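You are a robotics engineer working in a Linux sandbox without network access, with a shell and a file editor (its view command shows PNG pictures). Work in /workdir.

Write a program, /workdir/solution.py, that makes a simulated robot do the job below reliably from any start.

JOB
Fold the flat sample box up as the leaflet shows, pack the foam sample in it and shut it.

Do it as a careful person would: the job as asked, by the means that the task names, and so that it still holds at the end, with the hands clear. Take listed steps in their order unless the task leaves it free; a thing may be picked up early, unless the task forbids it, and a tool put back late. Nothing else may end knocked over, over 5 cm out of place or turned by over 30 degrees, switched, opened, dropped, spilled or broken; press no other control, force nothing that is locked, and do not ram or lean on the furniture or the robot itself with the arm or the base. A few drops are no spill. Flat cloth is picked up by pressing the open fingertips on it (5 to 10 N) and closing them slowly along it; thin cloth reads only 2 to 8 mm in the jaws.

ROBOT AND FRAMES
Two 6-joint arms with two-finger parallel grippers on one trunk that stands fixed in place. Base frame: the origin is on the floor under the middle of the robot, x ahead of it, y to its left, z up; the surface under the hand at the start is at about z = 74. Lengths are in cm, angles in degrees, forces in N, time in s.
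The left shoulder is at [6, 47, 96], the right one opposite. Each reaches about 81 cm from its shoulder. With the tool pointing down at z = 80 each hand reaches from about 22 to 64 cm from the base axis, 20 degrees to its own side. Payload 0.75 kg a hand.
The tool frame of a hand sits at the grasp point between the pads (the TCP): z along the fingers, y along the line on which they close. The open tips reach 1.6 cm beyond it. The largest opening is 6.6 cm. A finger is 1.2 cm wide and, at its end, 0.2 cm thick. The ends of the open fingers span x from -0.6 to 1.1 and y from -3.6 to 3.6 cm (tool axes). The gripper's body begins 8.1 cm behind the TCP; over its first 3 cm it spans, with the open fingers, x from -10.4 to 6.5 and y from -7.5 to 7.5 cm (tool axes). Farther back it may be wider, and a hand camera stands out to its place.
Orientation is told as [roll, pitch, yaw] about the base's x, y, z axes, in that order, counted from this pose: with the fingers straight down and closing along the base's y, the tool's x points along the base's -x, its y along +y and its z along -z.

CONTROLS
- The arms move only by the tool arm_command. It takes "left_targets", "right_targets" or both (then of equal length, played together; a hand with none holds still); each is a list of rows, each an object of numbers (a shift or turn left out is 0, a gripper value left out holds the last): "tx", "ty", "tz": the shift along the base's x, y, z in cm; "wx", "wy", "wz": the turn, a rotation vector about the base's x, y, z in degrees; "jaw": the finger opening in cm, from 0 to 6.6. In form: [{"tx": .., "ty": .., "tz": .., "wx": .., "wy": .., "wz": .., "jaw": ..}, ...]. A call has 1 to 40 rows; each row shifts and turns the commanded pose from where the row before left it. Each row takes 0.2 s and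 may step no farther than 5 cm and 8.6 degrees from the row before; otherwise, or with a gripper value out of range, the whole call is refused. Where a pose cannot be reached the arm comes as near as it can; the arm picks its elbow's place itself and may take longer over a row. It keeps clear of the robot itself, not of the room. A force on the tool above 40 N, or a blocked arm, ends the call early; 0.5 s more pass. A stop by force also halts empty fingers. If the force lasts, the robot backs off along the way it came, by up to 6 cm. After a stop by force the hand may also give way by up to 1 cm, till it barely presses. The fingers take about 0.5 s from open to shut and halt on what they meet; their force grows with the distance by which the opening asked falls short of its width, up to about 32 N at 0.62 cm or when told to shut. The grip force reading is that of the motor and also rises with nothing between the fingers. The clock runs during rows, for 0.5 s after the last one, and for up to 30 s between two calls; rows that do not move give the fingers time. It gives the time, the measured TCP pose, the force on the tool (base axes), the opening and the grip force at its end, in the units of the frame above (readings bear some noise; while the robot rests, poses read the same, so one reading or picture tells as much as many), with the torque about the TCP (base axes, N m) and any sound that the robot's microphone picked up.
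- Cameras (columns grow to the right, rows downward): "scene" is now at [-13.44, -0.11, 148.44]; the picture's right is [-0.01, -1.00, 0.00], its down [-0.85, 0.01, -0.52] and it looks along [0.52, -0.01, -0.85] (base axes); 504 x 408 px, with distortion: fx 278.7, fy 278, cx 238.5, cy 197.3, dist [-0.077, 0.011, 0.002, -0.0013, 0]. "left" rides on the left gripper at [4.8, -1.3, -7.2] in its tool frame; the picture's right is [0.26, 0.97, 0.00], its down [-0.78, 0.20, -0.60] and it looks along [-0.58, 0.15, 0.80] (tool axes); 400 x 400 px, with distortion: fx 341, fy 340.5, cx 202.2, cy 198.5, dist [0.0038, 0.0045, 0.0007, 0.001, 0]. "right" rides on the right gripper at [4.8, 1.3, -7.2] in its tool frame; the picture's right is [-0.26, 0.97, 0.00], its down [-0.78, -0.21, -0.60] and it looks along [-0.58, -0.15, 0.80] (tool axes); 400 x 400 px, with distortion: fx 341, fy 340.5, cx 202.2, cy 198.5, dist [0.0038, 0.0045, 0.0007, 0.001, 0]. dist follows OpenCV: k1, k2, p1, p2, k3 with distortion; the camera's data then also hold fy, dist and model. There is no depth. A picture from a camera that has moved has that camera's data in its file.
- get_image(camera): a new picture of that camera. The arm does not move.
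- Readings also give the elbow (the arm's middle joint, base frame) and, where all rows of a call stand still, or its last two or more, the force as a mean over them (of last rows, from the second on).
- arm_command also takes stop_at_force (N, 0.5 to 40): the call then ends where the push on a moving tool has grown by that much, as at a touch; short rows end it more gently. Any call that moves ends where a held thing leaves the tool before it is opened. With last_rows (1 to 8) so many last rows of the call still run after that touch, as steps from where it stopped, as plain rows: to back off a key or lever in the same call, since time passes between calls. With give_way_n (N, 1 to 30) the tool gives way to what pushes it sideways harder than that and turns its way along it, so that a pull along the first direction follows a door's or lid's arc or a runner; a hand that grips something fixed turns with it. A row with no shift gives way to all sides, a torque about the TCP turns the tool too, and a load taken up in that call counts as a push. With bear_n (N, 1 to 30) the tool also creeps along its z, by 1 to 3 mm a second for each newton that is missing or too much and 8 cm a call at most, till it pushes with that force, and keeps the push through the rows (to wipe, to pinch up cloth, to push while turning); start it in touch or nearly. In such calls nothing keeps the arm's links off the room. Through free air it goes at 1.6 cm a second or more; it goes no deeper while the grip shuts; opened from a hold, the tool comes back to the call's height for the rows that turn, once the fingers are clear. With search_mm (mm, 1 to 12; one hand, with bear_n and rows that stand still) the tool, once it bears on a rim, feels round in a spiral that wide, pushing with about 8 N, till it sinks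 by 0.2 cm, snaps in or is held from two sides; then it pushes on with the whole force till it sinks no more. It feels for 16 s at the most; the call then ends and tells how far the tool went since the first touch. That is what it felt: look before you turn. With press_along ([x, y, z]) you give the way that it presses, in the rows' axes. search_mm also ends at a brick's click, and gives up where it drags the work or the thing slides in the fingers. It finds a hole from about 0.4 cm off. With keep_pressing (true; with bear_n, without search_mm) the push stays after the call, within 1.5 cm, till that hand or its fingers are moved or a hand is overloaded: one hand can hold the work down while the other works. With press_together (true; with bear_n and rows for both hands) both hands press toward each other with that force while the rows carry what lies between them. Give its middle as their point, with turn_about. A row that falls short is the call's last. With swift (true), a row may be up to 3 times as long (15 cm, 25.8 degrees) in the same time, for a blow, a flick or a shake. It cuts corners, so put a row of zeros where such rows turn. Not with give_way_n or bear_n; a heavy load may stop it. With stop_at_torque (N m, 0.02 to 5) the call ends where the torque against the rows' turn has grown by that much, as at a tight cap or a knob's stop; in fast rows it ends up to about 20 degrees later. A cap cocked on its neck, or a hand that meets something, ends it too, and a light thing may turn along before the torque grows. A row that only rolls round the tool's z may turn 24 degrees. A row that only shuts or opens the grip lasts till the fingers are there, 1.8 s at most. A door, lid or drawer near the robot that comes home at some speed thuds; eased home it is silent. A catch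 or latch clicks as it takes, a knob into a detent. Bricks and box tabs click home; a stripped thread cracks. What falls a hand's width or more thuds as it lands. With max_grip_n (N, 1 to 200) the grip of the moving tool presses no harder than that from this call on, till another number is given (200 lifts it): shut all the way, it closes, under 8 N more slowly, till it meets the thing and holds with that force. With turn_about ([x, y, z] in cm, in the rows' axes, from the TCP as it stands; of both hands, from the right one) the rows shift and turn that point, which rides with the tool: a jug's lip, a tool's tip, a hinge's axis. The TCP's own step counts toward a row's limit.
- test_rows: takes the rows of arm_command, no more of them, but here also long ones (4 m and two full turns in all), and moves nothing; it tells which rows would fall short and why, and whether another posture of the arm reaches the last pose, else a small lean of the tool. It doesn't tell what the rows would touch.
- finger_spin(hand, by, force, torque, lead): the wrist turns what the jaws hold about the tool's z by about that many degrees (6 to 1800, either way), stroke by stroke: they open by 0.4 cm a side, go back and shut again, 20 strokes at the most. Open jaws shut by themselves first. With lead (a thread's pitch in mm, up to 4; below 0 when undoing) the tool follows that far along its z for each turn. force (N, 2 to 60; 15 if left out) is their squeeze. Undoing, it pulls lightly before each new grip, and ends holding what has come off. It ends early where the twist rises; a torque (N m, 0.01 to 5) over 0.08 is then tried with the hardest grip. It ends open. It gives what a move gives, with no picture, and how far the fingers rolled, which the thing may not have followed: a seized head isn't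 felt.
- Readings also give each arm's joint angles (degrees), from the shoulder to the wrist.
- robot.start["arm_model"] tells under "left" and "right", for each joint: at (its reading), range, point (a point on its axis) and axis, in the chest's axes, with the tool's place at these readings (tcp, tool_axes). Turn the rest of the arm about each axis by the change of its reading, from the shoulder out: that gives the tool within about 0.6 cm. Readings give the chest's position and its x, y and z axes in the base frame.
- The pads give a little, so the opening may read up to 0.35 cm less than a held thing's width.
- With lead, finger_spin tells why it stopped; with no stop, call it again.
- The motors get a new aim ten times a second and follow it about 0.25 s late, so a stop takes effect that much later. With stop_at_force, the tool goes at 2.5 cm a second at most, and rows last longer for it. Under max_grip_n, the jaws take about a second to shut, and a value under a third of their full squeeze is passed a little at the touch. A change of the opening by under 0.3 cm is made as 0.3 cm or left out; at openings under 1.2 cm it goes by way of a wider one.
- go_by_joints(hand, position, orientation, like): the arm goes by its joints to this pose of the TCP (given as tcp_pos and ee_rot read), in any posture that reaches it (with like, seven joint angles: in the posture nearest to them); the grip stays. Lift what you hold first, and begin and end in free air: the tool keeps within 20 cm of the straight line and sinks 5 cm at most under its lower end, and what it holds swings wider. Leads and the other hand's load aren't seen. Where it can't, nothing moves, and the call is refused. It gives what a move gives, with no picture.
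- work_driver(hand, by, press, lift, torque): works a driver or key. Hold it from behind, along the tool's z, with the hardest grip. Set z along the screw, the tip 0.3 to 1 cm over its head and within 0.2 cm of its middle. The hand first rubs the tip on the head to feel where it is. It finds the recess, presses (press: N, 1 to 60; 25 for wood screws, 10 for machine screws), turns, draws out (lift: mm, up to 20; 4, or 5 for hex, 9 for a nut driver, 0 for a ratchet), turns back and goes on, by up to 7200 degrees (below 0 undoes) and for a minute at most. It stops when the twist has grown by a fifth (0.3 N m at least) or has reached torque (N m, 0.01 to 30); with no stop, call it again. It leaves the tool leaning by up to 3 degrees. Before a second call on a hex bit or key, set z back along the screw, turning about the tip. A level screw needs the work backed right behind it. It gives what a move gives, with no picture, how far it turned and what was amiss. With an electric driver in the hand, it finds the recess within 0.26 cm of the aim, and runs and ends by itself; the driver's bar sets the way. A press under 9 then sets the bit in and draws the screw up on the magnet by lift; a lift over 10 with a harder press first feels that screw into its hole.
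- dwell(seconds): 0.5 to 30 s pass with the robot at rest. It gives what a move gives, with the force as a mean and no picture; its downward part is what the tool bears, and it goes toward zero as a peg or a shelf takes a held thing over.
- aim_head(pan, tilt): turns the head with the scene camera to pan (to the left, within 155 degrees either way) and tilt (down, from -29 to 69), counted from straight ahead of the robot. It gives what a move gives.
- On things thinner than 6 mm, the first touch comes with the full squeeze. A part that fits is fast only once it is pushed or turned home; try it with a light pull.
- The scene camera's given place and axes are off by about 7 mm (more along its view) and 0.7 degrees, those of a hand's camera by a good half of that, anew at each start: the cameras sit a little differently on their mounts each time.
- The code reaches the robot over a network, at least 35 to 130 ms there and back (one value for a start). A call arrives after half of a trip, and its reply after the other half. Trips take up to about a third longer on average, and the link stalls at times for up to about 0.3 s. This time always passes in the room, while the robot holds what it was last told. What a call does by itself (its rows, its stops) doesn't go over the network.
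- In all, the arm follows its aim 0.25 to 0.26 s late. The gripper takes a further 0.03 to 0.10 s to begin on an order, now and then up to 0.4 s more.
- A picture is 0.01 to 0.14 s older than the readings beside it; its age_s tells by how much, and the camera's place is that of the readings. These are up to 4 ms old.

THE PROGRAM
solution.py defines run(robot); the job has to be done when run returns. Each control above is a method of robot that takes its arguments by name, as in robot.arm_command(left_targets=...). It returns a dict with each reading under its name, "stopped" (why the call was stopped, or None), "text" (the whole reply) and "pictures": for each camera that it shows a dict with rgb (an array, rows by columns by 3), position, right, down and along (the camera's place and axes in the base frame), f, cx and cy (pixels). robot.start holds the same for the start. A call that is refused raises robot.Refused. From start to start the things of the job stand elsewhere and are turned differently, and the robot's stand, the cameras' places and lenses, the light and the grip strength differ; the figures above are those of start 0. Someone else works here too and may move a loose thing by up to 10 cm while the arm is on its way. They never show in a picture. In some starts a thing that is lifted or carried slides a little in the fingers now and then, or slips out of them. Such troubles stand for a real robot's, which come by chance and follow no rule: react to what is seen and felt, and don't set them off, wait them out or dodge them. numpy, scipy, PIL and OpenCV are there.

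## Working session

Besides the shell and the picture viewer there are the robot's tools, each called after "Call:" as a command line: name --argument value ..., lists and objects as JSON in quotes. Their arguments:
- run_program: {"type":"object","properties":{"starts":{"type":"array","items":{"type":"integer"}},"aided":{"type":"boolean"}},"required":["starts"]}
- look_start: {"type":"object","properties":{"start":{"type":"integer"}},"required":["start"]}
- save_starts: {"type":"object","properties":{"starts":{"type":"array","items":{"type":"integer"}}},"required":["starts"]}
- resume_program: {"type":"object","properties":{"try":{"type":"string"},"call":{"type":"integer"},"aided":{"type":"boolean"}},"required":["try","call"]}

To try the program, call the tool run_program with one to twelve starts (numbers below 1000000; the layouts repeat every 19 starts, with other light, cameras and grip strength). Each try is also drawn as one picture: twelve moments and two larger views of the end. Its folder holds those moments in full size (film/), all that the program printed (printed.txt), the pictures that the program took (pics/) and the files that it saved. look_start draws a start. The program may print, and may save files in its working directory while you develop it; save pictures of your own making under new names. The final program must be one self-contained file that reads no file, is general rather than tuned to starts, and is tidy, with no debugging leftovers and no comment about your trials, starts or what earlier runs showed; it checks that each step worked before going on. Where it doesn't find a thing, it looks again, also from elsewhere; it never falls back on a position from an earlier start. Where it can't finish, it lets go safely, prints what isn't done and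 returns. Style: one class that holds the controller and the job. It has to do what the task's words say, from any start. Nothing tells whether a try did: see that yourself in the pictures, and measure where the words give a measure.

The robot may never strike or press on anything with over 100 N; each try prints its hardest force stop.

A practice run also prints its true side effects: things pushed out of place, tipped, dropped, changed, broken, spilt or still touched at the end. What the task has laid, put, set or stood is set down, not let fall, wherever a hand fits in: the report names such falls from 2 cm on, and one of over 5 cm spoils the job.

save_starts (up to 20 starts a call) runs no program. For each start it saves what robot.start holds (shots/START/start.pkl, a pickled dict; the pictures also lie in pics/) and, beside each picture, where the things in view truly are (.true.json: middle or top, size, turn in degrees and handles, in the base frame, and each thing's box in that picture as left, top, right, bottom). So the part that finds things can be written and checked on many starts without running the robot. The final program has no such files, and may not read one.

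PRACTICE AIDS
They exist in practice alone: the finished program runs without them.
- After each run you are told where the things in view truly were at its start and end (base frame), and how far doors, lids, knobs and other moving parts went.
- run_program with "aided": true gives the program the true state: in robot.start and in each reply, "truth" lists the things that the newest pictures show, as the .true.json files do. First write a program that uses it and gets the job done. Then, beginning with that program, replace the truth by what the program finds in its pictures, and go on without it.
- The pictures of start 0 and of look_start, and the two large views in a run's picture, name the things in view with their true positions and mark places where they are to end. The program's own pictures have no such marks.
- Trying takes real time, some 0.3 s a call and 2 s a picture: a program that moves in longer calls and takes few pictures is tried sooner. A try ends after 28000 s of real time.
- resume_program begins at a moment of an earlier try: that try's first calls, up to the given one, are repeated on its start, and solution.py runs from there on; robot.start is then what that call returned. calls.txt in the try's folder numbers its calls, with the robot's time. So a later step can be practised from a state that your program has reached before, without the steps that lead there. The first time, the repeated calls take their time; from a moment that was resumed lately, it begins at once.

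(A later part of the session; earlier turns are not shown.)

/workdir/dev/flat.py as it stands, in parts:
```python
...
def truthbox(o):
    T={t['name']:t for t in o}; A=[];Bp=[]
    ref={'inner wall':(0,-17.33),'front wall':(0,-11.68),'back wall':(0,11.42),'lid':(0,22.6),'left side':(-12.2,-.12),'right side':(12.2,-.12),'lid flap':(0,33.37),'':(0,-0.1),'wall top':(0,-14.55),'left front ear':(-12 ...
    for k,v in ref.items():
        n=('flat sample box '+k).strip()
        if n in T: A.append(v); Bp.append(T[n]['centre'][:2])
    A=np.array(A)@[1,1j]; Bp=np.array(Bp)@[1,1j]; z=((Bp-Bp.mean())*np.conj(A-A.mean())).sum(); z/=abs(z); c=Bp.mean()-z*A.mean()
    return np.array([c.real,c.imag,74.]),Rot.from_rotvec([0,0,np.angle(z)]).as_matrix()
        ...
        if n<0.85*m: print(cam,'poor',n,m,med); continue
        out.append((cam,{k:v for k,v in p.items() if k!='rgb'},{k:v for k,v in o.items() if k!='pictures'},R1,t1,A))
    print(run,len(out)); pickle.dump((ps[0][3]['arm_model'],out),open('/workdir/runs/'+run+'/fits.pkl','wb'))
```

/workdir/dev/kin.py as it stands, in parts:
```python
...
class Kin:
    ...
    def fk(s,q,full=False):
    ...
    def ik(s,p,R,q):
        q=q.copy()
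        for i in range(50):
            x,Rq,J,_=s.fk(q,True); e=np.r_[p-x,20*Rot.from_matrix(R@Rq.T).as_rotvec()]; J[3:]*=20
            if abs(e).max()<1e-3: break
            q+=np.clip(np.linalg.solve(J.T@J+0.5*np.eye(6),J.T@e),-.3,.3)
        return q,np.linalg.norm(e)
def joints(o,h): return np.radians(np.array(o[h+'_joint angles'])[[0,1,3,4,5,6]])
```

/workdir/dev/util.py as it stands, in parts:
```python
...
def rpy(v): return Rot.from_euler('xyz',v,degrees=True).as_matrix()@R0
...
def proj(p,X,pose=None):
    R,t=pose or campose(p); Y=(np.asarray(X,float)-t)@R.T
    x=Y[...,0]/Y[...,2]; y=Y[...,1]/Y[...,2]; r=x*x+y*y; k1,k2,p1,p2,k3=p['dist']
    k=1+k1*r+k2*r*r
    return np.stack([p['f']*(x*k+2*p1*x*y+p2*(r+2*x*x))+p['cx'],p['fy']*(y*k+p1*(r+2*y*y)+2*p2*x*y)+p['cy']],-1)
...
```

View /tmp/a.png

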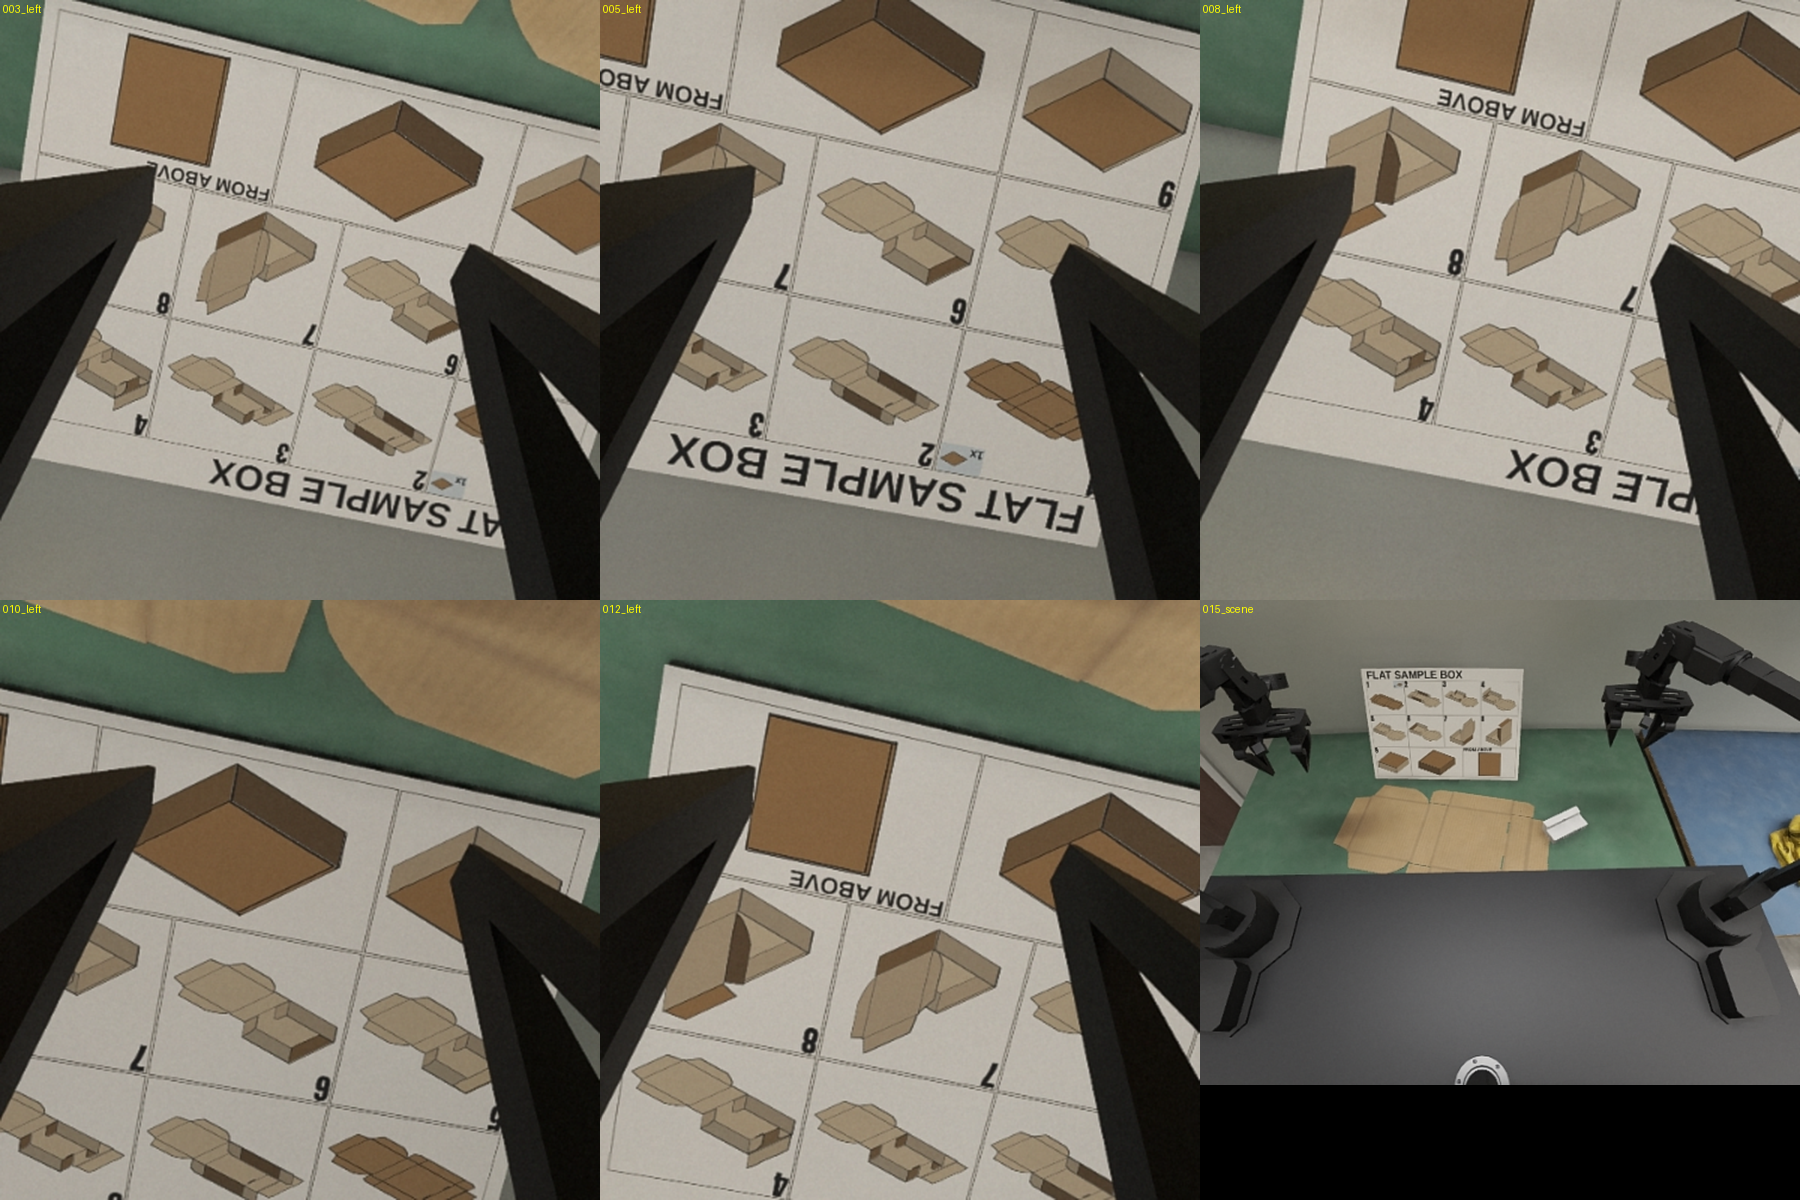

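```bash
cd /workdir; cat > dev/lay.py <<'E'
import sys,json; sys.path.insert(0,'dev')
from util import *
from flat import truthbox
ims=[]
for n in range(19):
    s=pickle.load(open(f'shots/{n}/start.pkl','rb')); T=json.load(open(f'shots/{n}/pics/000_scene.true.json'))['things']
    c,B=truthbox(T); D={t['name']:t for t in T}; L=D.get('leaflet for the sample box',{}); F=D.get('foam sample',{})
    print(n,'box',c[:2].round(1),round(np.degrees(np.arctan2(B[1,0],B[0,0]))),'foam',F.get('centre'),F.get('yaw'),F.get('size'),'leaf',L.get('centre'),L.get('yaw'),L.get('size'),L.get('tilt'),[k for k in D if 'box' not in k and 'foam' not in k], s['head pan, tilt'])
    p=s['pictures']['scene']; X,Y=np.meshgrid(np.arange(90,10,-.4),np.arange(80,-70,-.4),indexing='ij')
    u=proj(p,np.stack([X,Y,74+0*X],-1)).astype('f4'); im=cv2.remap(p['rgb'],u[...,0],u[...,1],1)
    for x in (20,40,60): im[int((90-x)/.4),::4]=255
    for y in (-40,-20,0,20,40): im[::4,int((80-y)/.4)]=255
    cv2.putText(im,str(n),(3,15),0,.6,(255,255,0),2); ims.append(im)
ims.append(0*im)
cv2.imwrite('/tmp/a.png',np.vstack([np.hstack(ims[i:i+4]) for i in range(0,20,4)])[...,::-1])
E
python3 dev/lay.py
```

```text
0 box [31.5  1.6] -12 foam [34.4, -22.8, 75.8] 118.0 [11.0, 5.6, 3.4] leaf [61.8, 8.8, 87.3] -92.0 [42.0, 19.3, 26.5] 0 [] [-0.9, 58.5]
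1 box [40.9 18.5] 31 foam [46.0, -14.0, 75.7] -79.0 [11.0, 5.6, 3.4] leaf None None None None [] [5.8, 49.7]
2 box [30.5 10. ] 8 foam [43.5, -16.6, 75.7] -27.0 [11.0, 5.6, 3.4] leaf [63.7, 19.7, 87.3] -93.0 [42.0, 19.3, 26.5] 0 [] [1.0, 66.0]
3 box [32.1  6.5] 14 foam [33.4, -19.2, 75.7] -160.0 [11.0, 5.6, 3.4] leaf [59.8, 8.3, 87.3] -92.0 [42.0, 19.3, 26.5] 0 [] [-19.5, 50.6]
4 box [36.1  4.3] 10 foam [36.8, -24.4, 75.7] 47.0 [11.0, 5.6, 3.4] leaf None None None None [] [-15.7, 60.6]
5 box [32.  28.6] -6 foam [38.2, -4.1, 75.7] 107.0 [11.0, 5.6, 3.4] leaf [61.3, 31.2, 87.3] -95.0 [42.0, 19.3, 26.5] 0 [] [13.1, 53.3]
6 box [27.3 14.7] 10 foam [35.4, -12.2, 75.7] -176.0 [11.0, 5.6, 3.4] leaf [60.1, 24.4, 87.3] -94.0 [42.0, 19.3, 26.5] 0 [] [-8.5, 67.2]
7 box [34.2 19.1] 17 foam [37.7, -7.3, 75.7] -173.0 [11.0, 5.6, 3.4] leaf [65.1, 32.9, 87.3] -83.0 [42.0, 19.3, 26.5] 0 [] [-0.4, 62.1]
8 box [35.3 11.3] 61 foam [56.3, -8.9, 75.7] 170.0 [11.0, 5.6, 3.4] leaf [61.0, 33.6, 87.3] -44.0 [42.0, 19.3, 26.5] 0 [] [-6.5, 57.2]
9 box [35.4 13.6] 2 foam [39.8, -20.0, 75.7] -135.0 [11.0, 5.6, 3.4] leaf None None None None [] [7.6, 62.7]
10 box [32.6 22.9] 12 foam [39.5, -5.2, 75.7] 98.0 [11.0, 5.6, 3.4] leaf [67.3, 20.8, 87.3] -87.0 [42.0, 19.3, 26.5] 0 [] [8.1, 51.1]
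11 box [45.9 21.5] 2 foam [44.0, -7.1, 75.7] -152.0 [11.0, 5.6, 3.4] leaf None None None None [] [2.7, 50.6]
12 box [29.6 12.7] -10 foam [33.2, -11.8, 75.8] -87.0 [11.0, 5.6, 3.4] leaf [60.9, 13.1, 87.3] -88.0 [42.0, 19.3, 26.5] 0 [] [-10.2, 54.4]
13 box [40.2 16.5] -3 foam [46.0, -15.2, 75.7] 17.0 [11.0, 5.6, 3.4] leaf None None None None [] [-7.2, 60.6]
14 box [39.9 11.4] 6 foam [37.8, -12.0, 75.8] -169.0 [11.0, 5.6, 3.4] leaf [65.5, 31.3, 87.3] -92.0 [42.0, 19.3, 26.5] 0 [] [9.3, 57.0]
15 box [35.2 24.3] -8 foam [35.6, -9.3, 75.7] -56.0 [11.0, 5.6, 3.4] leaf None None None None [] [11.0, 51.8]
16 box [26.8  8.1] 30 foam [38.3, -15.2, 75.7] 40.0 [11.0, 5.6, 3.4] leaf [60.6, 19.9, 87.3] -90.0 [42.0, 19.3, 26.5] 0 [] [-13.3, 61.0]
17 box [35.8  1.7] 15 foam [33.1, -18.4, 75.9] -139.0 [11.0, 5.6, 3.4] leaf [65.4, 16.6, 87.3] -85.0 [42.0, 19.3, 26.5] 0 [] [-12.0, 64.4]
18 box [46.6  9.1] 2 foam [50.0, -20.4, 75.7] 99.0 [11.0, 5.6, 3.4] leaf None None None None [] [-5.7, 49.8]
```

View /tmp/a.png

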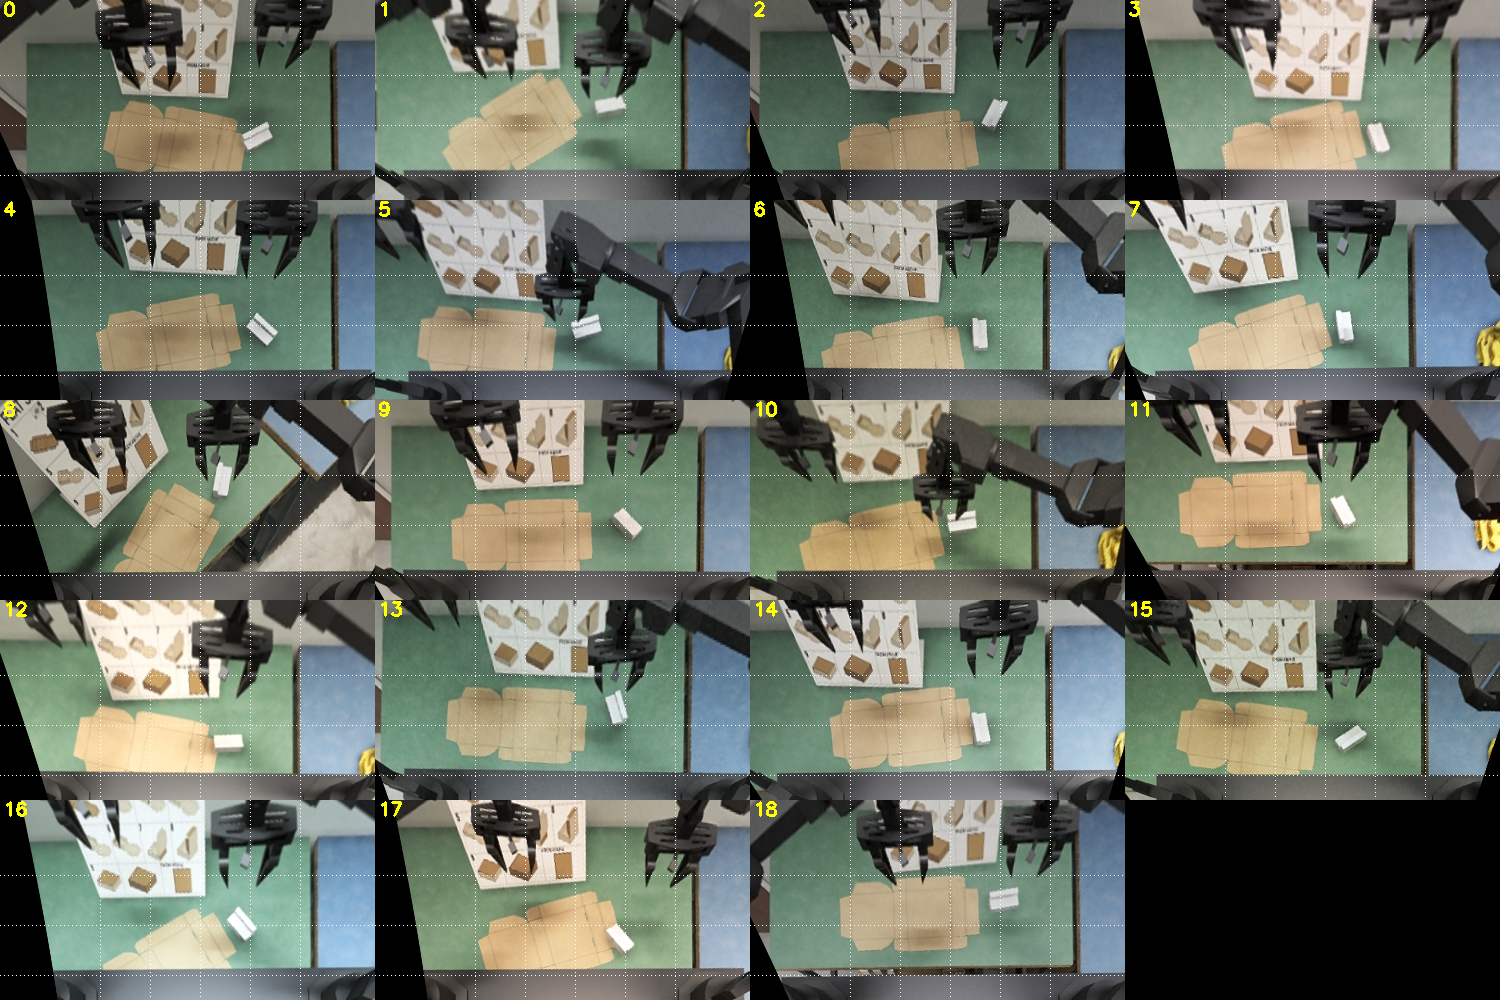

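```bash
cd /workdir; cat dev/track.py; cat > /tmp/t.py <<'E'
import sys; sys.path.insert(0,'/workdir/dev')
from util import *; from kin import *
for run in ('009_start4','009_start13'):
  L=pickle.load(open('/workdir/runs/'+run+'/log.pkl','rb')); st=L[0]
  for h in ('left','right'):
    K=Kin(st,h); D=[]; prev=None
    for o in L[1:]:
        if h+'_tcp_pos' not in o: continue
        q,_=K.ik(np.array(o[h+'_tcp_pos']),rpy(o[h+'_ee_rot']),joints(o,h)); qc,_=K.ik(o['P'][h],o['R'][h],q)
        if prev is not None and abs(qc-prev[1]).max()>0.003:
            x,R,J,P=K.fk(q,True); Ax=J[3:].T
            g=lambda p:np.einsum('ij,j->i',np.cross(Ax,p-P),[0,0,-1.])/100
            D.append((np.degrees(qc-q),np.degrees(q-prev[0]),np.array([g(x+R@[0,0,-11]),g(x+R@[-10,0,-11])-g(x+R@[0,0,-11]),g(P[4])*[1,1,1,0,0,0],g(P[2])*[1,1,0,0,0,0]]),o['tag'],np.degrees(qc-prev[1])))
        prev=q,qc
    print(run,h,len(D))
    for j in range(6):
        S=[d for d in D if abs(d[1][j])>0.6]
        A=np.array([np.r_[np.sign(d[1][j]),1,d[2][:,j]] for d in S]); y=np.array([d[0][j] for d in S])
        w=np.linalg.solve(A.T@A+1e-4*np.eye(6),A.T@y); print('  ',j,len(S),w,'sd',y.std().round(2),'res',(y-A@w).std().round(2))
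E
python3 /tmp/t.py
```

```text
import sys; sys.path.insert(0,'/workdir/dev')
from util import *; from kin import *
for run in sys.argv[1:]:
  L=pickle.load(open(f'/workdir/runs/{run}/log.pkl','rb'))
  for h in ('left','right'):
    K=Kin(L[0],h); qp=None; D=[]; s=np.zeros(6)
    for o in L[:-1]:
        if 'clock' not in o: continue
        q=joints(o,h); qc,e=K.ik(o['P'][h],o['R'][h],q); qm,_=K.ik(np.array(o[h+'_tcp_pos']),rpy(o[h+'_ee_rot']),q)
        if qp is not None and abs(qc-qp).max()>1e-3:
            x,R,J,P=K.fk(qm,True); A=J[3:].T
            g=lambda p:np.einsum('ij,ij->i',np.cross(A,p-P),np.tile([0,0,-1.],(6,1)))/100
            com=x+R@[-2,0,-11]
            gw=g(com); gm=g(P[4])*[1,1,1,0,0,0]
            D.append(np.r_[np.degrees(qc-qp),np.degrees(qm-qc),np.degrees(qm),gw,gm,o['tag']=='big'])
        qp=qc
    D=np.array(D); print(run,h,len(D))
    for j in range(6):
        mv,e,q,gw,gm=D[:,j],D[:,6+j],D[:,12+j],D[:,18+j],D[:,24+j]; m=abs(mv)>2.5
        s=np.sign(mv); out=''
        for name,X in (('c,s',np.c_[1+0*s,s]),('+q,g',np.c_[1+0*s,s,q/57.3,gw]),('+s|g|',np.c_[1+0*s,s,q/57.3,gw,s*abs(gw)])):
            b=np.linalg.lstsq(X[m],e[m],rcond=None)[0]; out+=f' | {name} {b} {np.std(e[m]-X[m]@b):.2f}'
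        print(' ',j,m.sum(),out)
009_start4 left 62
   0 47 [0.12 0.02 0.   0.   0.   0.  ] sd 0.26 res 0.23
   1 33 [  1.3    2.91   1.94   3.84 -12.71   6.5 ] sd 1.22 res 0.31
   2 41 [  0.41  -1.62  -6.09 -11.21  14.67   0.  ] sd 0.85 res 0.5
   3 43 [  0.18  -0.1  -11.39  -8.95   0.     0.  ] sd 1.35 res 1.29
   4 43 [ 0.12 -1.7  -9.96 13.36  0.    0.  ] sd 1.13 res 0.6
   5 50 [ 0.37 -0.38  2.16 19.62  0.    0.  ] sd 1.32 res 0.98
009_start4 right 62
   0 45 [0.14 0.23 0.   0.   0.   0.  ] sd 0.24 res 0.19
   1 40 [  1.2    5.47   0.47   5.67 -20.03  11.35] sd 1.22 res 0.3
   2 52 [  0.38  -9.02  -1.67 -14.19  41.09   0.  ] sd 1.25 res 0.73
   3 50 [  0.41  -0.82   6.67 -14.84   0.     0.  ] sd 1.17 res 1.02
   4 47 [-0.12 -2.33 -6.47 18.97  0.    0.  ] sd 1.21 res 0.66
   5 47 [ 0.27  0.09 -0.16 14.07  0.    0.  ] sd 1.17 res 1.0
009_start13 left 63
   0 43 [ 0.23 -0.27  0.    0.    0.    0.  ] sd 0.42 res 0.36
   1 37 [ 1.26  2.11 -4.51  4.58 -2.75  3.21] sd 1.48 res 0.28
   2 40 [ 0.55 -1.22  2.65 -9.24  2.12  0.  ] sd 0.86 res 0.53
   3 47 [ 0.18 -0.08 -6.37 15.75  0.    0.  ] sd 1.06 res 0.72
   4 44 [ 0.33 -0.83 -4.66 12.3   0.    0.  ] sd 0.96 res 0.51
   5 53 [ 0.21 -0.49  2.52 -1.68  0.    0.  ] sd 0.93 res 0.91
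009_start13 right 62
   0 46 [0.19 0.35 0.   0.   0.   0.  ] sd 0.26 res 0.17
   1 31 [  1.09  10.18 -37.75   3.09   0.61  33.61] sd 2.31 res 1.81
   2 41 [  0.33 -13.67  49.96 -28.01   4.41   0.  ] sd 4.16 res 3.51
   3 46 [  0.32  -1.74 -27.09  -3.72   0.     0.  ] sd 1.1 res 0.9
   4 47 [ -0.05  -2.53 -30.46  31.32   0.     0.  ] sd 2.26 res 1.58
   5 48 [0.43 0.33 0.06 2.97 0.   0.  ] sd 1.53 res 1.46
```

```bash
cd /workdir; python3 dev/track.py 009_start4; cat > /tmp/t.py <<'E'
import sys; sys.path.insert(0,'/workdir/dev')
from util import *; from kin import *
for run in ('009_start4',):
  L=pickle.load(open('/workdir/runs/'+run+'/log.pkl','rb')); st=L[0]
  for h in ('left',):
    K=Kin(st,h); D=[]; prev=None
    for o in L[1:60]:
        if h+'_tcp_pos' not in o: continue
        q,_=K.ik(np.array(o[h+'_tcp_pos']),rpy(o[h+'_ee_rot']),joints(o,h)); qc,_=K.ik(o['P'][h],o['R'][h],q)
        if prev is not None: print(o['tag'][:1],np.degrees(qc).round(0),np.degrees(qc-prev).round(1),np.degrees(qc-q).round(1))
        prev=qc
E
python3 /tmp/t.py
```

```text
009_start4 left 63
  0 24  | c,s [-0.07 -0.09] 0.27 | +q,g [-0.58 -0.17  0.82  0.  ] 0.23 | +s|g| [-0.58 -0.17  0.82  0.    0.  ] 0.23
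  1 26  | c,s [ 0.74 -1.04] 0.53 | +q,g [-1.75 -1.16 -0.28  5.71] 0.42 | +s|g| [-1.68 -0.3  -0.61  5.98 -1.83] 0.40
  2 29  | c,s [-0.66 -0.22] 0.72 | +q,g [ 1.46 -0.16 -0.56 -4.54] 0.70 | +s|g| [ 2.48 -2.58 -0.93 -5.94  9.15] 0.65
  3 23  | c,s [-0.63 -0.42] 1.36 | +q,g [ -0.55  -0.27  -2.63 -28.49] 1.29 | +s|g| [ -0.93  -0.92  -2.59 -36.66  20.33] 1.25
  4 24  | c,s [ 1.83 -0.27] 1.15 | +q,g [ 3.89 -0.05 -2.   -8.2 ] 0.98 | +s|g| [ 3.82 -0.39 -2.01 -5.05 20.01] 0.96
  5 31  | c,s [ 0.47 -0.69] 1.11 | +q,g [ -0.07  -0.43  -0.35 -63.69] 0.84 | +s|g| [ -0.07  -0.33  -0.35 -62.89 -15.33] 0.84
009_start4 right 62
  0 20  | c,s [-0.21 -0.16] 0.21 | +q,g [-0.16 -0.15 -0.06  0.  ] 0.21 | +s|g| [-0.16 -0.15 -0.06  0.    0.  ] 0.21
  1 31  | c,s [ 1.56 -0.97] 0.80 | +q,g [-3.05 -1.17  0.09  8.72] 0.44 | +s|g| [-2.94 -0.91  0.1   8.52 -0.49] 0.43
  2 33  | c,s [-1.5   0.09] 1.13 | +q,g [  0.86  -0.3    1.19 -12.79] 0.89 | +s|g| [  2.21  -4.06   1.   -15.95  12.38] 0.86
  3 26  | c,s [ 0.17 -0.52] 1.09 | +q,g [ 0.6  -0.52  0.46 18.11] 1.07 | +s|g| [ 0.59 -0.26  0.14 13.5  -6.96] 1.07
  4 32  | c,s [ 2.22 -0.45] 1.13 | +q,g [ 1.73 -0.51  0.41  3.83] 1.12 | +s|g| [ 1.7  -0.61  0.45  4.33  3.52] 1.12
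  5 29  | c,s [ 0.1  -0.37] 1.06 | +q,g [-1.35 -0.32 -1.02 39.32] 0.88 | +s|g| [ -1.21   0.02  -0.92  36.24 -52.56] 0.87
b [  28.   28.   79.   10.   68. -142.] [   8.7   43.7  -29.4   10.   -19.  -161.1] [ 0.1 -0.4  1.4  0.9 -3.3 -0.8]
s [  26.   27.   82.    9.   68. -144.] [-1.4 -0.5  2.2 -1.4  0.  -1.4] [-0.1 -0.9  2.1  0.3 -3.  -0.4]
s [  29.   27.   84.   11.   70. -138.] [ 2.7 -0.7  2.2  2.2  1.3  5.1] [ 0.1 -1.7  1.9  0.6 -2.6 -0.2]
s [  30.   26.   83.   10.   70. -139.] [ 0.8 -0.3 -0.7 -0.8  0.5 -0.3] [ 0.1 -1.9  1.1  0.3 -2.5 -0.5]
b [  29.   23.  112.   25.   28. -153.] [ -1.   -3.8  28.7  15.4 -41.7 -14.2] [-0.2 -1.4  1.4  3.  -3.5 -2.7]
s [  26.   22.  111.   26.   29. -152.] [-2.4 -0.1 -0.4  0.3  0.2  0.8] [-0.4 -1.4  0.9  2.9 -3.1 -2.8]
s [  26.   23.  109.   24.   30. -153.] [-0.   0.8 -2.6 -1.1  1.7 -1.2] [-0.1 -0.6  0.6  2.5 -2.8 -2.6]
s [  28.   21.  111.   20.   24. -157.] [ 2.1 -2.7  2.1 -4.3 -5.8 -4. ] [-0.1 -1.4  0.9  2.7 -3.2 -3.1]
b [ 30.  28.  89.  16.  83. -73.] [  2.    7.4 -21.6  -3.9  58.4  84.4] [ 0.5  0.1  0.2 -0.8 -1.5  0.4]
s [ 31.  27.  86.  14.  82. -69.] [ 0.5 -0.9 -3.4 -1.9 -0.7  4.1] [ 0.5 -0.7  0.3 -1.  -2.2  0.5]
s [ 36.  24.  85.  17.  81. -71.] [ 5.4 -2.8 -1.1  2.5 -0.7 -2.5] [ 0.6 -2.   0.  -0.4 -1.8  0.2]
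s [ 36.  26.  80.  16.  81. -73.] [-0.4  1.3 -5.1 -0.7 -0.3 -1.2] [ 0.3 -0.6  0.7 -0.9 -2.4 -0.1]
b [  35.   17.  106.   42.   42. -141.] [ -0.5  -8.8  26.3  25.6 -38.8 -68.4] [-0.  -1.9  1.6  2.5 -2.9 -2.5]
s [  36.   17.  105.   43.   41. -142.] [ 0.7  0.6 -1.   1.6 -1.  -1.2] [ 0.3 -1.2  0.7  2.1 -2.7 -2.1]
s [  37.   18.  105.   43.   41. -142.] [ 0.7  0.2 -0.2 -0.1  0.2 -0.1] [ 0.2 -1.   0.7  2.  -2.5 -2.1]
s [  35.   16.  105.   43.   42. -141.] [-1.9 -1.3  0.6 -0.7  0.5  1.2] [-0.  -2.   1.3  1.6 -2.6 -1.6]
b [  45.   38.   72.   10.   44. -157.] [  9.9  21.5 -33.6 -32.8   1.9 -16.2] [-0.1  0.1  0.7  1.2 -2.9 -1.8]
s [  47.   37.   72.    9.   44. -156.] [ 2.1 -0.3  0.4 -0.5  0.4  1.2] [ 0.  -0.4  1.2  0.9 -2.6 -1.2]
s [  42.   36.   68.    7.   44. -156.] [-5.  -1.4 -3.9 -2.3 -0.4 -0.2] [-0.3 -1.7  1.2  0.9 -3.1 -0.9]
s [  46.   33.   69.    6.   48. -149.] [ 3.9 -3.   1.1 -1.5  4.1  7.6] [ 0.1 -2.7  1.8  0.7 -2.5 -0.6]
b [  39.    7.  124.  -16.   27. -103.] [ -6.5 -25.9  54.5 -21.6 -21.3  45.2] [-0.1 -1.2  1.3 -1.8 -3.3  2.2]
s [  41.    9.  120.  -18.   29. -107.] [ 1.7  2.3 -3.6 -1.4  2.  -3.8] [ 0.1  0.8  0.4 -1.7 -2.5  1.4]
s [  46.    8.  120.  -21.   30. -109.] [ 5.  -1.7 -0.2 -3.1  1.1 -2.2] [-0.1 -0.9  0.8 -1.9 -3.   1.4]
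s [  43.   11.  115.  -19.   31. -108.] [-3.4  3.6 -4.9  1.4  0.7  1.3] [-0.2  0.5  0.8 -1.6 -3.1  1.9]
b [  51.   38.   71.   13.   34. -148.] [  8.2  26.6 -43.8  32.2   3.6 -40.5] [-0.1  0.2  0.5  1.8 -2.7 -1.8]
s [  52.   38.   72.   13.   33. -151.] [ 1.3 -0.1  1.   0.3 -1.1 -2.4] [-0.1 -0.2  1.7  1.8 -3.6 -1.9]
s [  54.   32.   74.   16.   31. -148.] [ 1.3 -5.7  2.   2.9 -1.9  2.5] [-0.2 -2.8  2.   2.5 -3.4 -2.1]
s [  52.   32.   74.   17.   32. -148.] [-1.7 -0.2  0.1  0.8  0.4  0.3] [-0.3 -2.7  1.6  2.  -2.9 -1.8]
b [  33.   37.   88.   31.   28. -131.] [-19.2   4.9  13.4  13.8  -3.6  17. ] [-0.1  0.4  0.9  1.9 -2.7 -1.4]
s [  34.   36.   89.   31.   29. -130.] [ 1.1 -0.9  1.  -0.   0.9  0.6] [ 0.2 -0.5  0.6  1.6 -2.  -1.4]
b [  25.   21.  102.   20.   46. -154.] [ -9.1 -15.2  12.9 -10.7  17.6 -24. ] [-0.2 -2.3  1.8  1.1 -2.5 -1.3]
s [  19.   21.  101.   19.   45. -152.] [-5.8  0.6 -0.5 -0.9 -1.5  2.9] [-0.5 -1.4  1.   1.5 -2.9 -1.4]
s [  18.   21.   96.   18.   47. -152.] [-1.5 -0.7 -4.9 -1.3  1.9 -0.4] [-0.3 -2.   0.9  1.3 -2.8 -1.4]
s [  18.   20.   96.   20.   49. -158.] [ 0.9 -0.5  0.2  1.9  2.2 -5.9] [-0.2 -2.   1.2  1.8 -2.3 -1.9]
b [53. 38. 86. 50. 53. -4.] [ 34.4  17.6 -10.4  30.6   4.  153.6] [ 0.2  1.  -1.6 -0.3  0.1  0.7]
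s [53. 38. 86. 50. 53. -4.] [-0.3  0.6 -0.1  0.2  0.1 -0. ] [-0.1  1.  -1.7 -0.8  0.4  0.7]
s [51. 41. 86. 50. 50. -6.] [-1.3  2.3 -0.1 -0.2 -3.2 -2. ] [-0.1  1.2 -1.8 -1.3  0.3  0.8]
s [53. 36. 88. 51. 48. -9.] [ 1.8 -5.1  2.3  0.5 -2.  -2.5] [ 0.4 -1.6 -1.  -1.1  0.   0.9]
b [ 48.  47.  56.  13.  98. 131.] [ -5.1  11.1 -32.  -38.2  49.9 139.6] [-0.4  0.8 -0.9  0.9 -0.   0. ]
s [ 48.  45.  57.  13.  98. 132.] [ 0.3 -1.4  1.   0.7 -0.1  0.8] [-0.2 -0.7  0.3  1.3 -0.9 -0.2]
s [ 49.  47.  57.  13.  99. 130.] [ 0.3  1.7 -0.3 -0.6  1.  -1.9] [-0.2  0.7 -0.3  0.9 -0.1 -0.4]
s [ 50.  47.  56.  13.  99. 131.] [ 1.  -0.  -0.5  0.1  0.1  1.2] [-0.2  0.6 -0.6  1.1 -0.2 -0.1]
b [52. 29. 87. 32. 52.  8.] [   2.   -18.2   30.6   19.   -46.9 -122.5] [ 0.3 -1.3 -1.  -0.7  0.2  0.3]
```

```bash
cd /workdir; cat > /tmp/t.py <<'E'
import sys; sys.path.insert(0,'/workdir/dev')
from util import *; from kin import *
for run in ('009_start4','009_start13'):
  L=pickle.load(open('/workdir/runs/'+run+'/log.pkl','rb')); st=L[0]
  for h in ('left','right'):
    K=Kin(st,h); D=[]; prev=None; z=np.zeros(6); f=np.array([.2,1.2,.5,.3,.3,.3])
    for o in L[1:]:
        if h+'_tcp_pos' not in o: continue
        q,_=K.ik(np.array(o[h+'_tcp_pos']),rpy(o[h+'_ee_rot']),joints(o,h)); qc,_=K.ik(o['P'][h],o['R'][h],q)
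        if prev is not None and abs(qc-prev[1]).max()>0.003 and abs(qc-q).max()<.1:
            x,R,J,P=K.fk(q,True); Ax=J[3:].T; Ji=np.linalg.inv(J)
            z=np.clip(z+np.degrees(qc-prev[1]),-f,f)
            g=lambda p:np.einsum('ij,j->i',np.cross(Ax,p-P),[0,0,-1.])/100
            blk=dict(fr=np.diag(z/f),c=np.eye(6),brot=Ji[:,3:],trot=Ji[:,3:]@R,bpos=Ji[:,:3]*57.3,tpos=Ji[:,:3]@R*57.3,g=np.diag(g(x+R@[0,0,-11]))*10,gx=np.diag(g(x+R@[-10,0,-11])-g(x+R@[0,0,-11]))*10,q=np.diag(q-K.at))
            D.append((np.degrees(qc-q),blk))
        prev=q,qc
    print(run,h,len(D)); y=np.concatenate([d[0] for d in D])
    for ks in ('fr c g gx','fr c g gx q','fr brot bpos','fr trot tpos','fr brot trot bpos','fr brot trot bpos tpos g', 'fr c brot trot bpos g gx q'):
        ks=ks.split(); A=np.vstack([np.hstack([d[1][k] for k in ks]) for d in D]); w=np.linalg.solve(A.T@A+1e-2*np.eye(A.shape[1]),A.T@y)
        print('  ',ks,(y-A@w).reshape(-1,6).std(0), w if len(ks)==4 and 'trot' in ks else '')
E
python3 /tmp/t.py
```

```text
009_start4 left 62
   ['fr', 'c', 'g', 'gx'] [0.24 0.37 0.6  1.27 0.65 0.9 ] 
   ['fr', 'c', 'g', 'gx', 'q'] [0.22 0.37 0.57 1.04 0.65 0.84] 
   ['fr', 'brot', 'bpos'] [0.22 0.51 0.68 0.97 0.91 0.83] 
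   ['fr', 'trot', 'tpos'] [0.16 0.34 0.3  0.44 0.32 0.56] 
   ['fr', 'brot', 'trot', 'bpos'] [0.1  0.33 0.34 0.3  0.29 0.26] [ 0.14  1.13  0.37  0.27  0.28  0.23 -0.85 -0.97 -0.1  -0.96  0.7  -0.16  0.24 -0.22  0.19]
   ['fr', 'brot', 'trot', 'bpos', 'tpos', 'g'] [0.11 0.16 0.18 0.2  0.22 0.22] 
   ['fr', 'c', 'brot', 'trot', 'bpos', 'g', 'gx', 'q'] [0.11 0.16 0.17 0.2  0.22 0.21] 
009_start4 right 62
   ['fr', 'c', 'g', 'gx'] [0.19 0.42 0.95 1.01 0.65 0.92] 
   ['fr', 'c', 'g', 'gx', 'q'] [0.18 0.42 0.65 0.82 0.42 0.79] 
   ['fr', 'brot', 'bpos'] [0.15 0.6  0.92 0.66 0.94 0.67] 
   ['fr', 'trot', 'tpos'] [0.21 0.4  0.55 0.52 0.36 0.64] 
   ['fr', 'brot', 'trot', 'bpos'] [0.09 0.43 0.53 0.35 0.31 0.31] [ 0.15  1.07  0.34  0.17  0.1   0.18  1.05 -0.98  0.17  0.82  0.77  0.35  0.12  0.1   0.42]
   ['fr', 'brot', 'trot', 'bpos', 'tpos', 'g'] [0.11 0.22 0.27 0.22 0.2  0.25] 
   ['fr', 'c', 'brot', 'trot', 'bpos', 'g', 'gx', 'q'] [0.1  0.21 0.26 0.22 0.2  0.24] 
009_start13 left 63
   ['fr', 'c', 'g', 'gx'] [0.35 0.26 0.46 0.68 0.48 0.86] 
   ['fr', 'c', 'g', 'gx', 'q'] [0.23 0.26 0.46 0.64 0.47 0.7 ] 
   ['fr', 'brot', 'bpos'] [0.4  0.64 0.8  0.95 0.82 0.83] 
   ['fr', 'trot', 'tpos'] [0.18 0.39 0.42 0.33 0.4  0.43] 
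   ['fr', 'brot', 'trot', 'bpos'] [0.13 0.52 0.37 0.3  0.34 0.28] [ 0.14  1.11  0.47  0.21  0.17  0.14 -0.82 -0.7   0.06 -0.44  1.08  0.04  0.13 -0.13  0.13]
   ['fr', 'brot', 'trot', 'bpos', 'tpos', 'g'] [0.12 0.21 0.23 0.2  0.19 0.25] 
   ['fr', 'c', 'brot', 'trot', 'bpos', 'g', 'gx', 'q'] [0.11 0.2  0.23 0.2  0.18 0.24] 
009_start13 right 55
   ['fr', 'c', 'g', 'gx'] [0.16 0.58 0.95 0.99 0.67 1.2 ] 
   ['fr', 'c', 'g', 'gx', 'q'] [0.16 0.57 0.93 0.97 0.58 1.02] 
   ['fr', 'brot', 'bpos'] [0.19 0.76 1.28 0.89 1.33 0.96] 
   ['fr', 'trot', 'tpos'] [0.2  0.45 0.6  0.5  0.48 0.63] 
   ['fr', 'brot', 'trot', 'bpos'] [0.1  0.5  0.63 0.26 0.4  0.31] [ 0.17  1.35  0.36  0.23  0.22  0.23  1.25 -0.91  0.04  1.06  1.07 -0.    0.17  0.25  0.27]
   ['fr', 'brot', 'trot', 'bpos', 'tpos', 'g'] [0.11 0.33 0.33 0.23 0.26 0.26] 
   ['fr', 'c', 'brot', 'trot', 'bpos', 'g', 'gx', 'q'] [0.09 0.31 0.33 0.22 0.25 0.25] 
```

```bash
cd /workdir; sed -i "s/for ks in (.*/for ks in ('fr trot bpos','fr trot bpos c','fr trot bpos g','fr trot bpos g gx','fr trot bpos c g gx'):/; s/w if len(ks)==4 and 'trot' in ks else ''/w if len(ks)==4 else ''/" /tmp/t.py; python3 /tmp/t.py
```

```text
009_start4 left 62
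   ['fr', 'trot', 'bpos'] [0.12 0.29 0.25 0.32 0.27 0.35] 
   ['fr', 'trot', 'bpos', 'c'] [0.11 0.23 0.2  0.21 0.23 0.22] [ 0.15  1.12  0.38  0.21  0.28  0.19 -1.01  0.66 -0.05  0.09 -0.02 -0.93  0.02 -1.4  -0.37  0.11  0.14  0.06]
   ['fr', 'trot', 'bpos', 'g'] [0.11 0.17 0.18 0.22 0.22 0.23] [ 0.15  1.2   0.38  0.21  0.28  0.2  -1.02  0.65 -0.06  0.08 -0.03 -0.84  0.   -0.28 -0.12 -0.56 -0.18 -0.01]
   ['fr', 'trot', 'bpos', 'g', 'gx'] [0.11 0.17 0.18 0.22 0.22 0.23] 
   ['fr', 'trot', 'bpos', 'c', 'g', 'gx'] [0.11 0.17 0.17 0.21 0.22 0.22] 
009_start4 right 62
   ['fr', 'trot', 'bpos'] [0.1  0.33 0.42 0.35 0.3  0.39] 
   ['fr', 'trot', 'bpos', 'c'] [0.09 0.33 0.29 0.23 0.21 0.25] [ 0.16  1.1   0.46  0.22  0.2   0.16  0.92  0.74  0.01 -0.11 -0.04 -0.82 -0.09 -1.47 -0.52  0.15  0.11  0.03]
   ['fr', 'trot', 'bpos', 'g'] [0.09 0.23 0.29 0.22 0.2  0.26] [ 0.16  1.16  0.43  0.2   0.19  0.16  0.93  0.73  0.06 -0.06 -0.06 -0.77  0.   -0.28 -0.13 -0.67 -0.14  0.05]
   ['fr', 'trot', 'bpos', 'g', 'gx'] [0.09 0.23 0.29 0.22 0.2  0.25] 
   ['fr', 'trot', 'bpos', 'c', 'g', 'gx'] [0.1  0.22 0.28 0.22 0.2  0.25] 
009_start13 left 63
   ['fr', 'trot', 'bpos'] [0.15 0.4  0.3  0.29 0.3  0.33] 
   ['fr', 'trot', 'bpos', 'c'] [0.11 0.3  0.25 0.23 0.2  0.24] [ 0.15  1.11  0.5   0.24  0.2   0.18 -0.48  1.08 -0.07 -0.01  0.05 -0.83 -0.03 -1.31 -0.61  0.02  0.22  0.02]
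   ['fr', 'trot', 'bpos', 'g'] [0.11 0.21 0.24 0.2  0.2  0.25] [ 0.15  1.15  0.45  0.22  0.2   0.17 -0.47  1.06 -0.04 -0.    0.06 -0.71  0.   -0.26 -0.19 -0.68 -0.16  0.01]
   ['fr', 'trot', 'bpos', 'g', 'gx'] [0.11 0.21 0.24 0.2  0.19 0.25] 
   ['fr', 'trot', 'bpos', 'c', 'g', 'gx'] [0.11 0.21 0.24 0.2  0.19 0.24] 
009_start13 right 55
   ['fr', 'trot', 'bpos'] [0.13 0.43 0.53 0.38 0.41 0.46] 
   ['fr', 'trot', 'bpos', 'c'] [0.1  0.45 0.34 0.27 0.27 0.29] [ 0.18  1.21  0.36  0.22  0.24  0.21  1.13  0.92 -0.04  0.05  0.01 -1.13 -0.01 -1.82 -0.17  0.08  0.11  0.06]
   ['fr', 'trot', 'bpos', 'g'] [0.1  0.35 0.34 0.25 0.25 0.29] [ 0.18  1.29  0.35  0.22  0.22  0.21  1.12  0.94 -0.04  0.07  0.03 -1.07  0.   -0.35 -0.01 -0.58 -0.4  -0.06]
   ['fr', 'trot', 'bpos', 'g', 'gx'] [0.1  0.33 0.33 0.24 0.25 0.27] 
   ['fr', 'trot', 'bpos', 'c', 'g', 'gx'] [0.1  0.32 0.33 0.23 0.25 0.27] 
```

```bash
cd /workdir; cat > /tmp/t.py <<'E'
import sys; sys.path.insert(0,'/workdir/dev')
from util import *
out=[]
for h in ('left','right'):
  row=[]
  for n in (0,3,11):
    s=pickle.load(open(f'shots/{n}/start.pkl','rb')); p=s['pictures'][h]; R=rpy(s[h+'_ee_rot']); x=np.array(s[h+'_tcp_pos'])
    im=cv2.resize((255*(p['rgb']/255.)**.6).astype('u1'),None,fx=1.5,fy=1.5)
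    for y in (-3.3,3.3):
      for X in ((-.25,y,1.6),(.75,y,1.6),(0,y,0),(0,y,-2)):
        u=proj(p,x+R@X)*1.5; cv2.circle(im,(int(u[0]),int(u[1])),2,(255,0,0),-1)
    row.append(im); print(h,n,R.T@(p['position']-x),p['f'],p['cx'],p['cy'],s[h+'_opening'])
  out.append(np.hstack(row))
cv2.imwrite('/tmp/a.png',np.vstack(out)[...,::-1])
E
python3 /tmp/t.py
```

```text
left 0 [ 4.78 -1.3  -7.17] 341.0 202.2 198.5 6.6
left 3 [ 4.85 -1.28 -7.16] 341.0 202.2 198.5 6.59
left 11 [ 4.9  -1.24 -7.17] 341.0 202.2 198.5 6.59
right 0 [ 4.74  1.33 -7.19] 341.0 202.2 198.5 6.6
right 3 [ 4.93  1.35 -7.2 ] 341.0 202.2 198.5 6.59
right 11 [ 4.95  1.3  -7.18] 341.0 202.2 198.5 6.59
```

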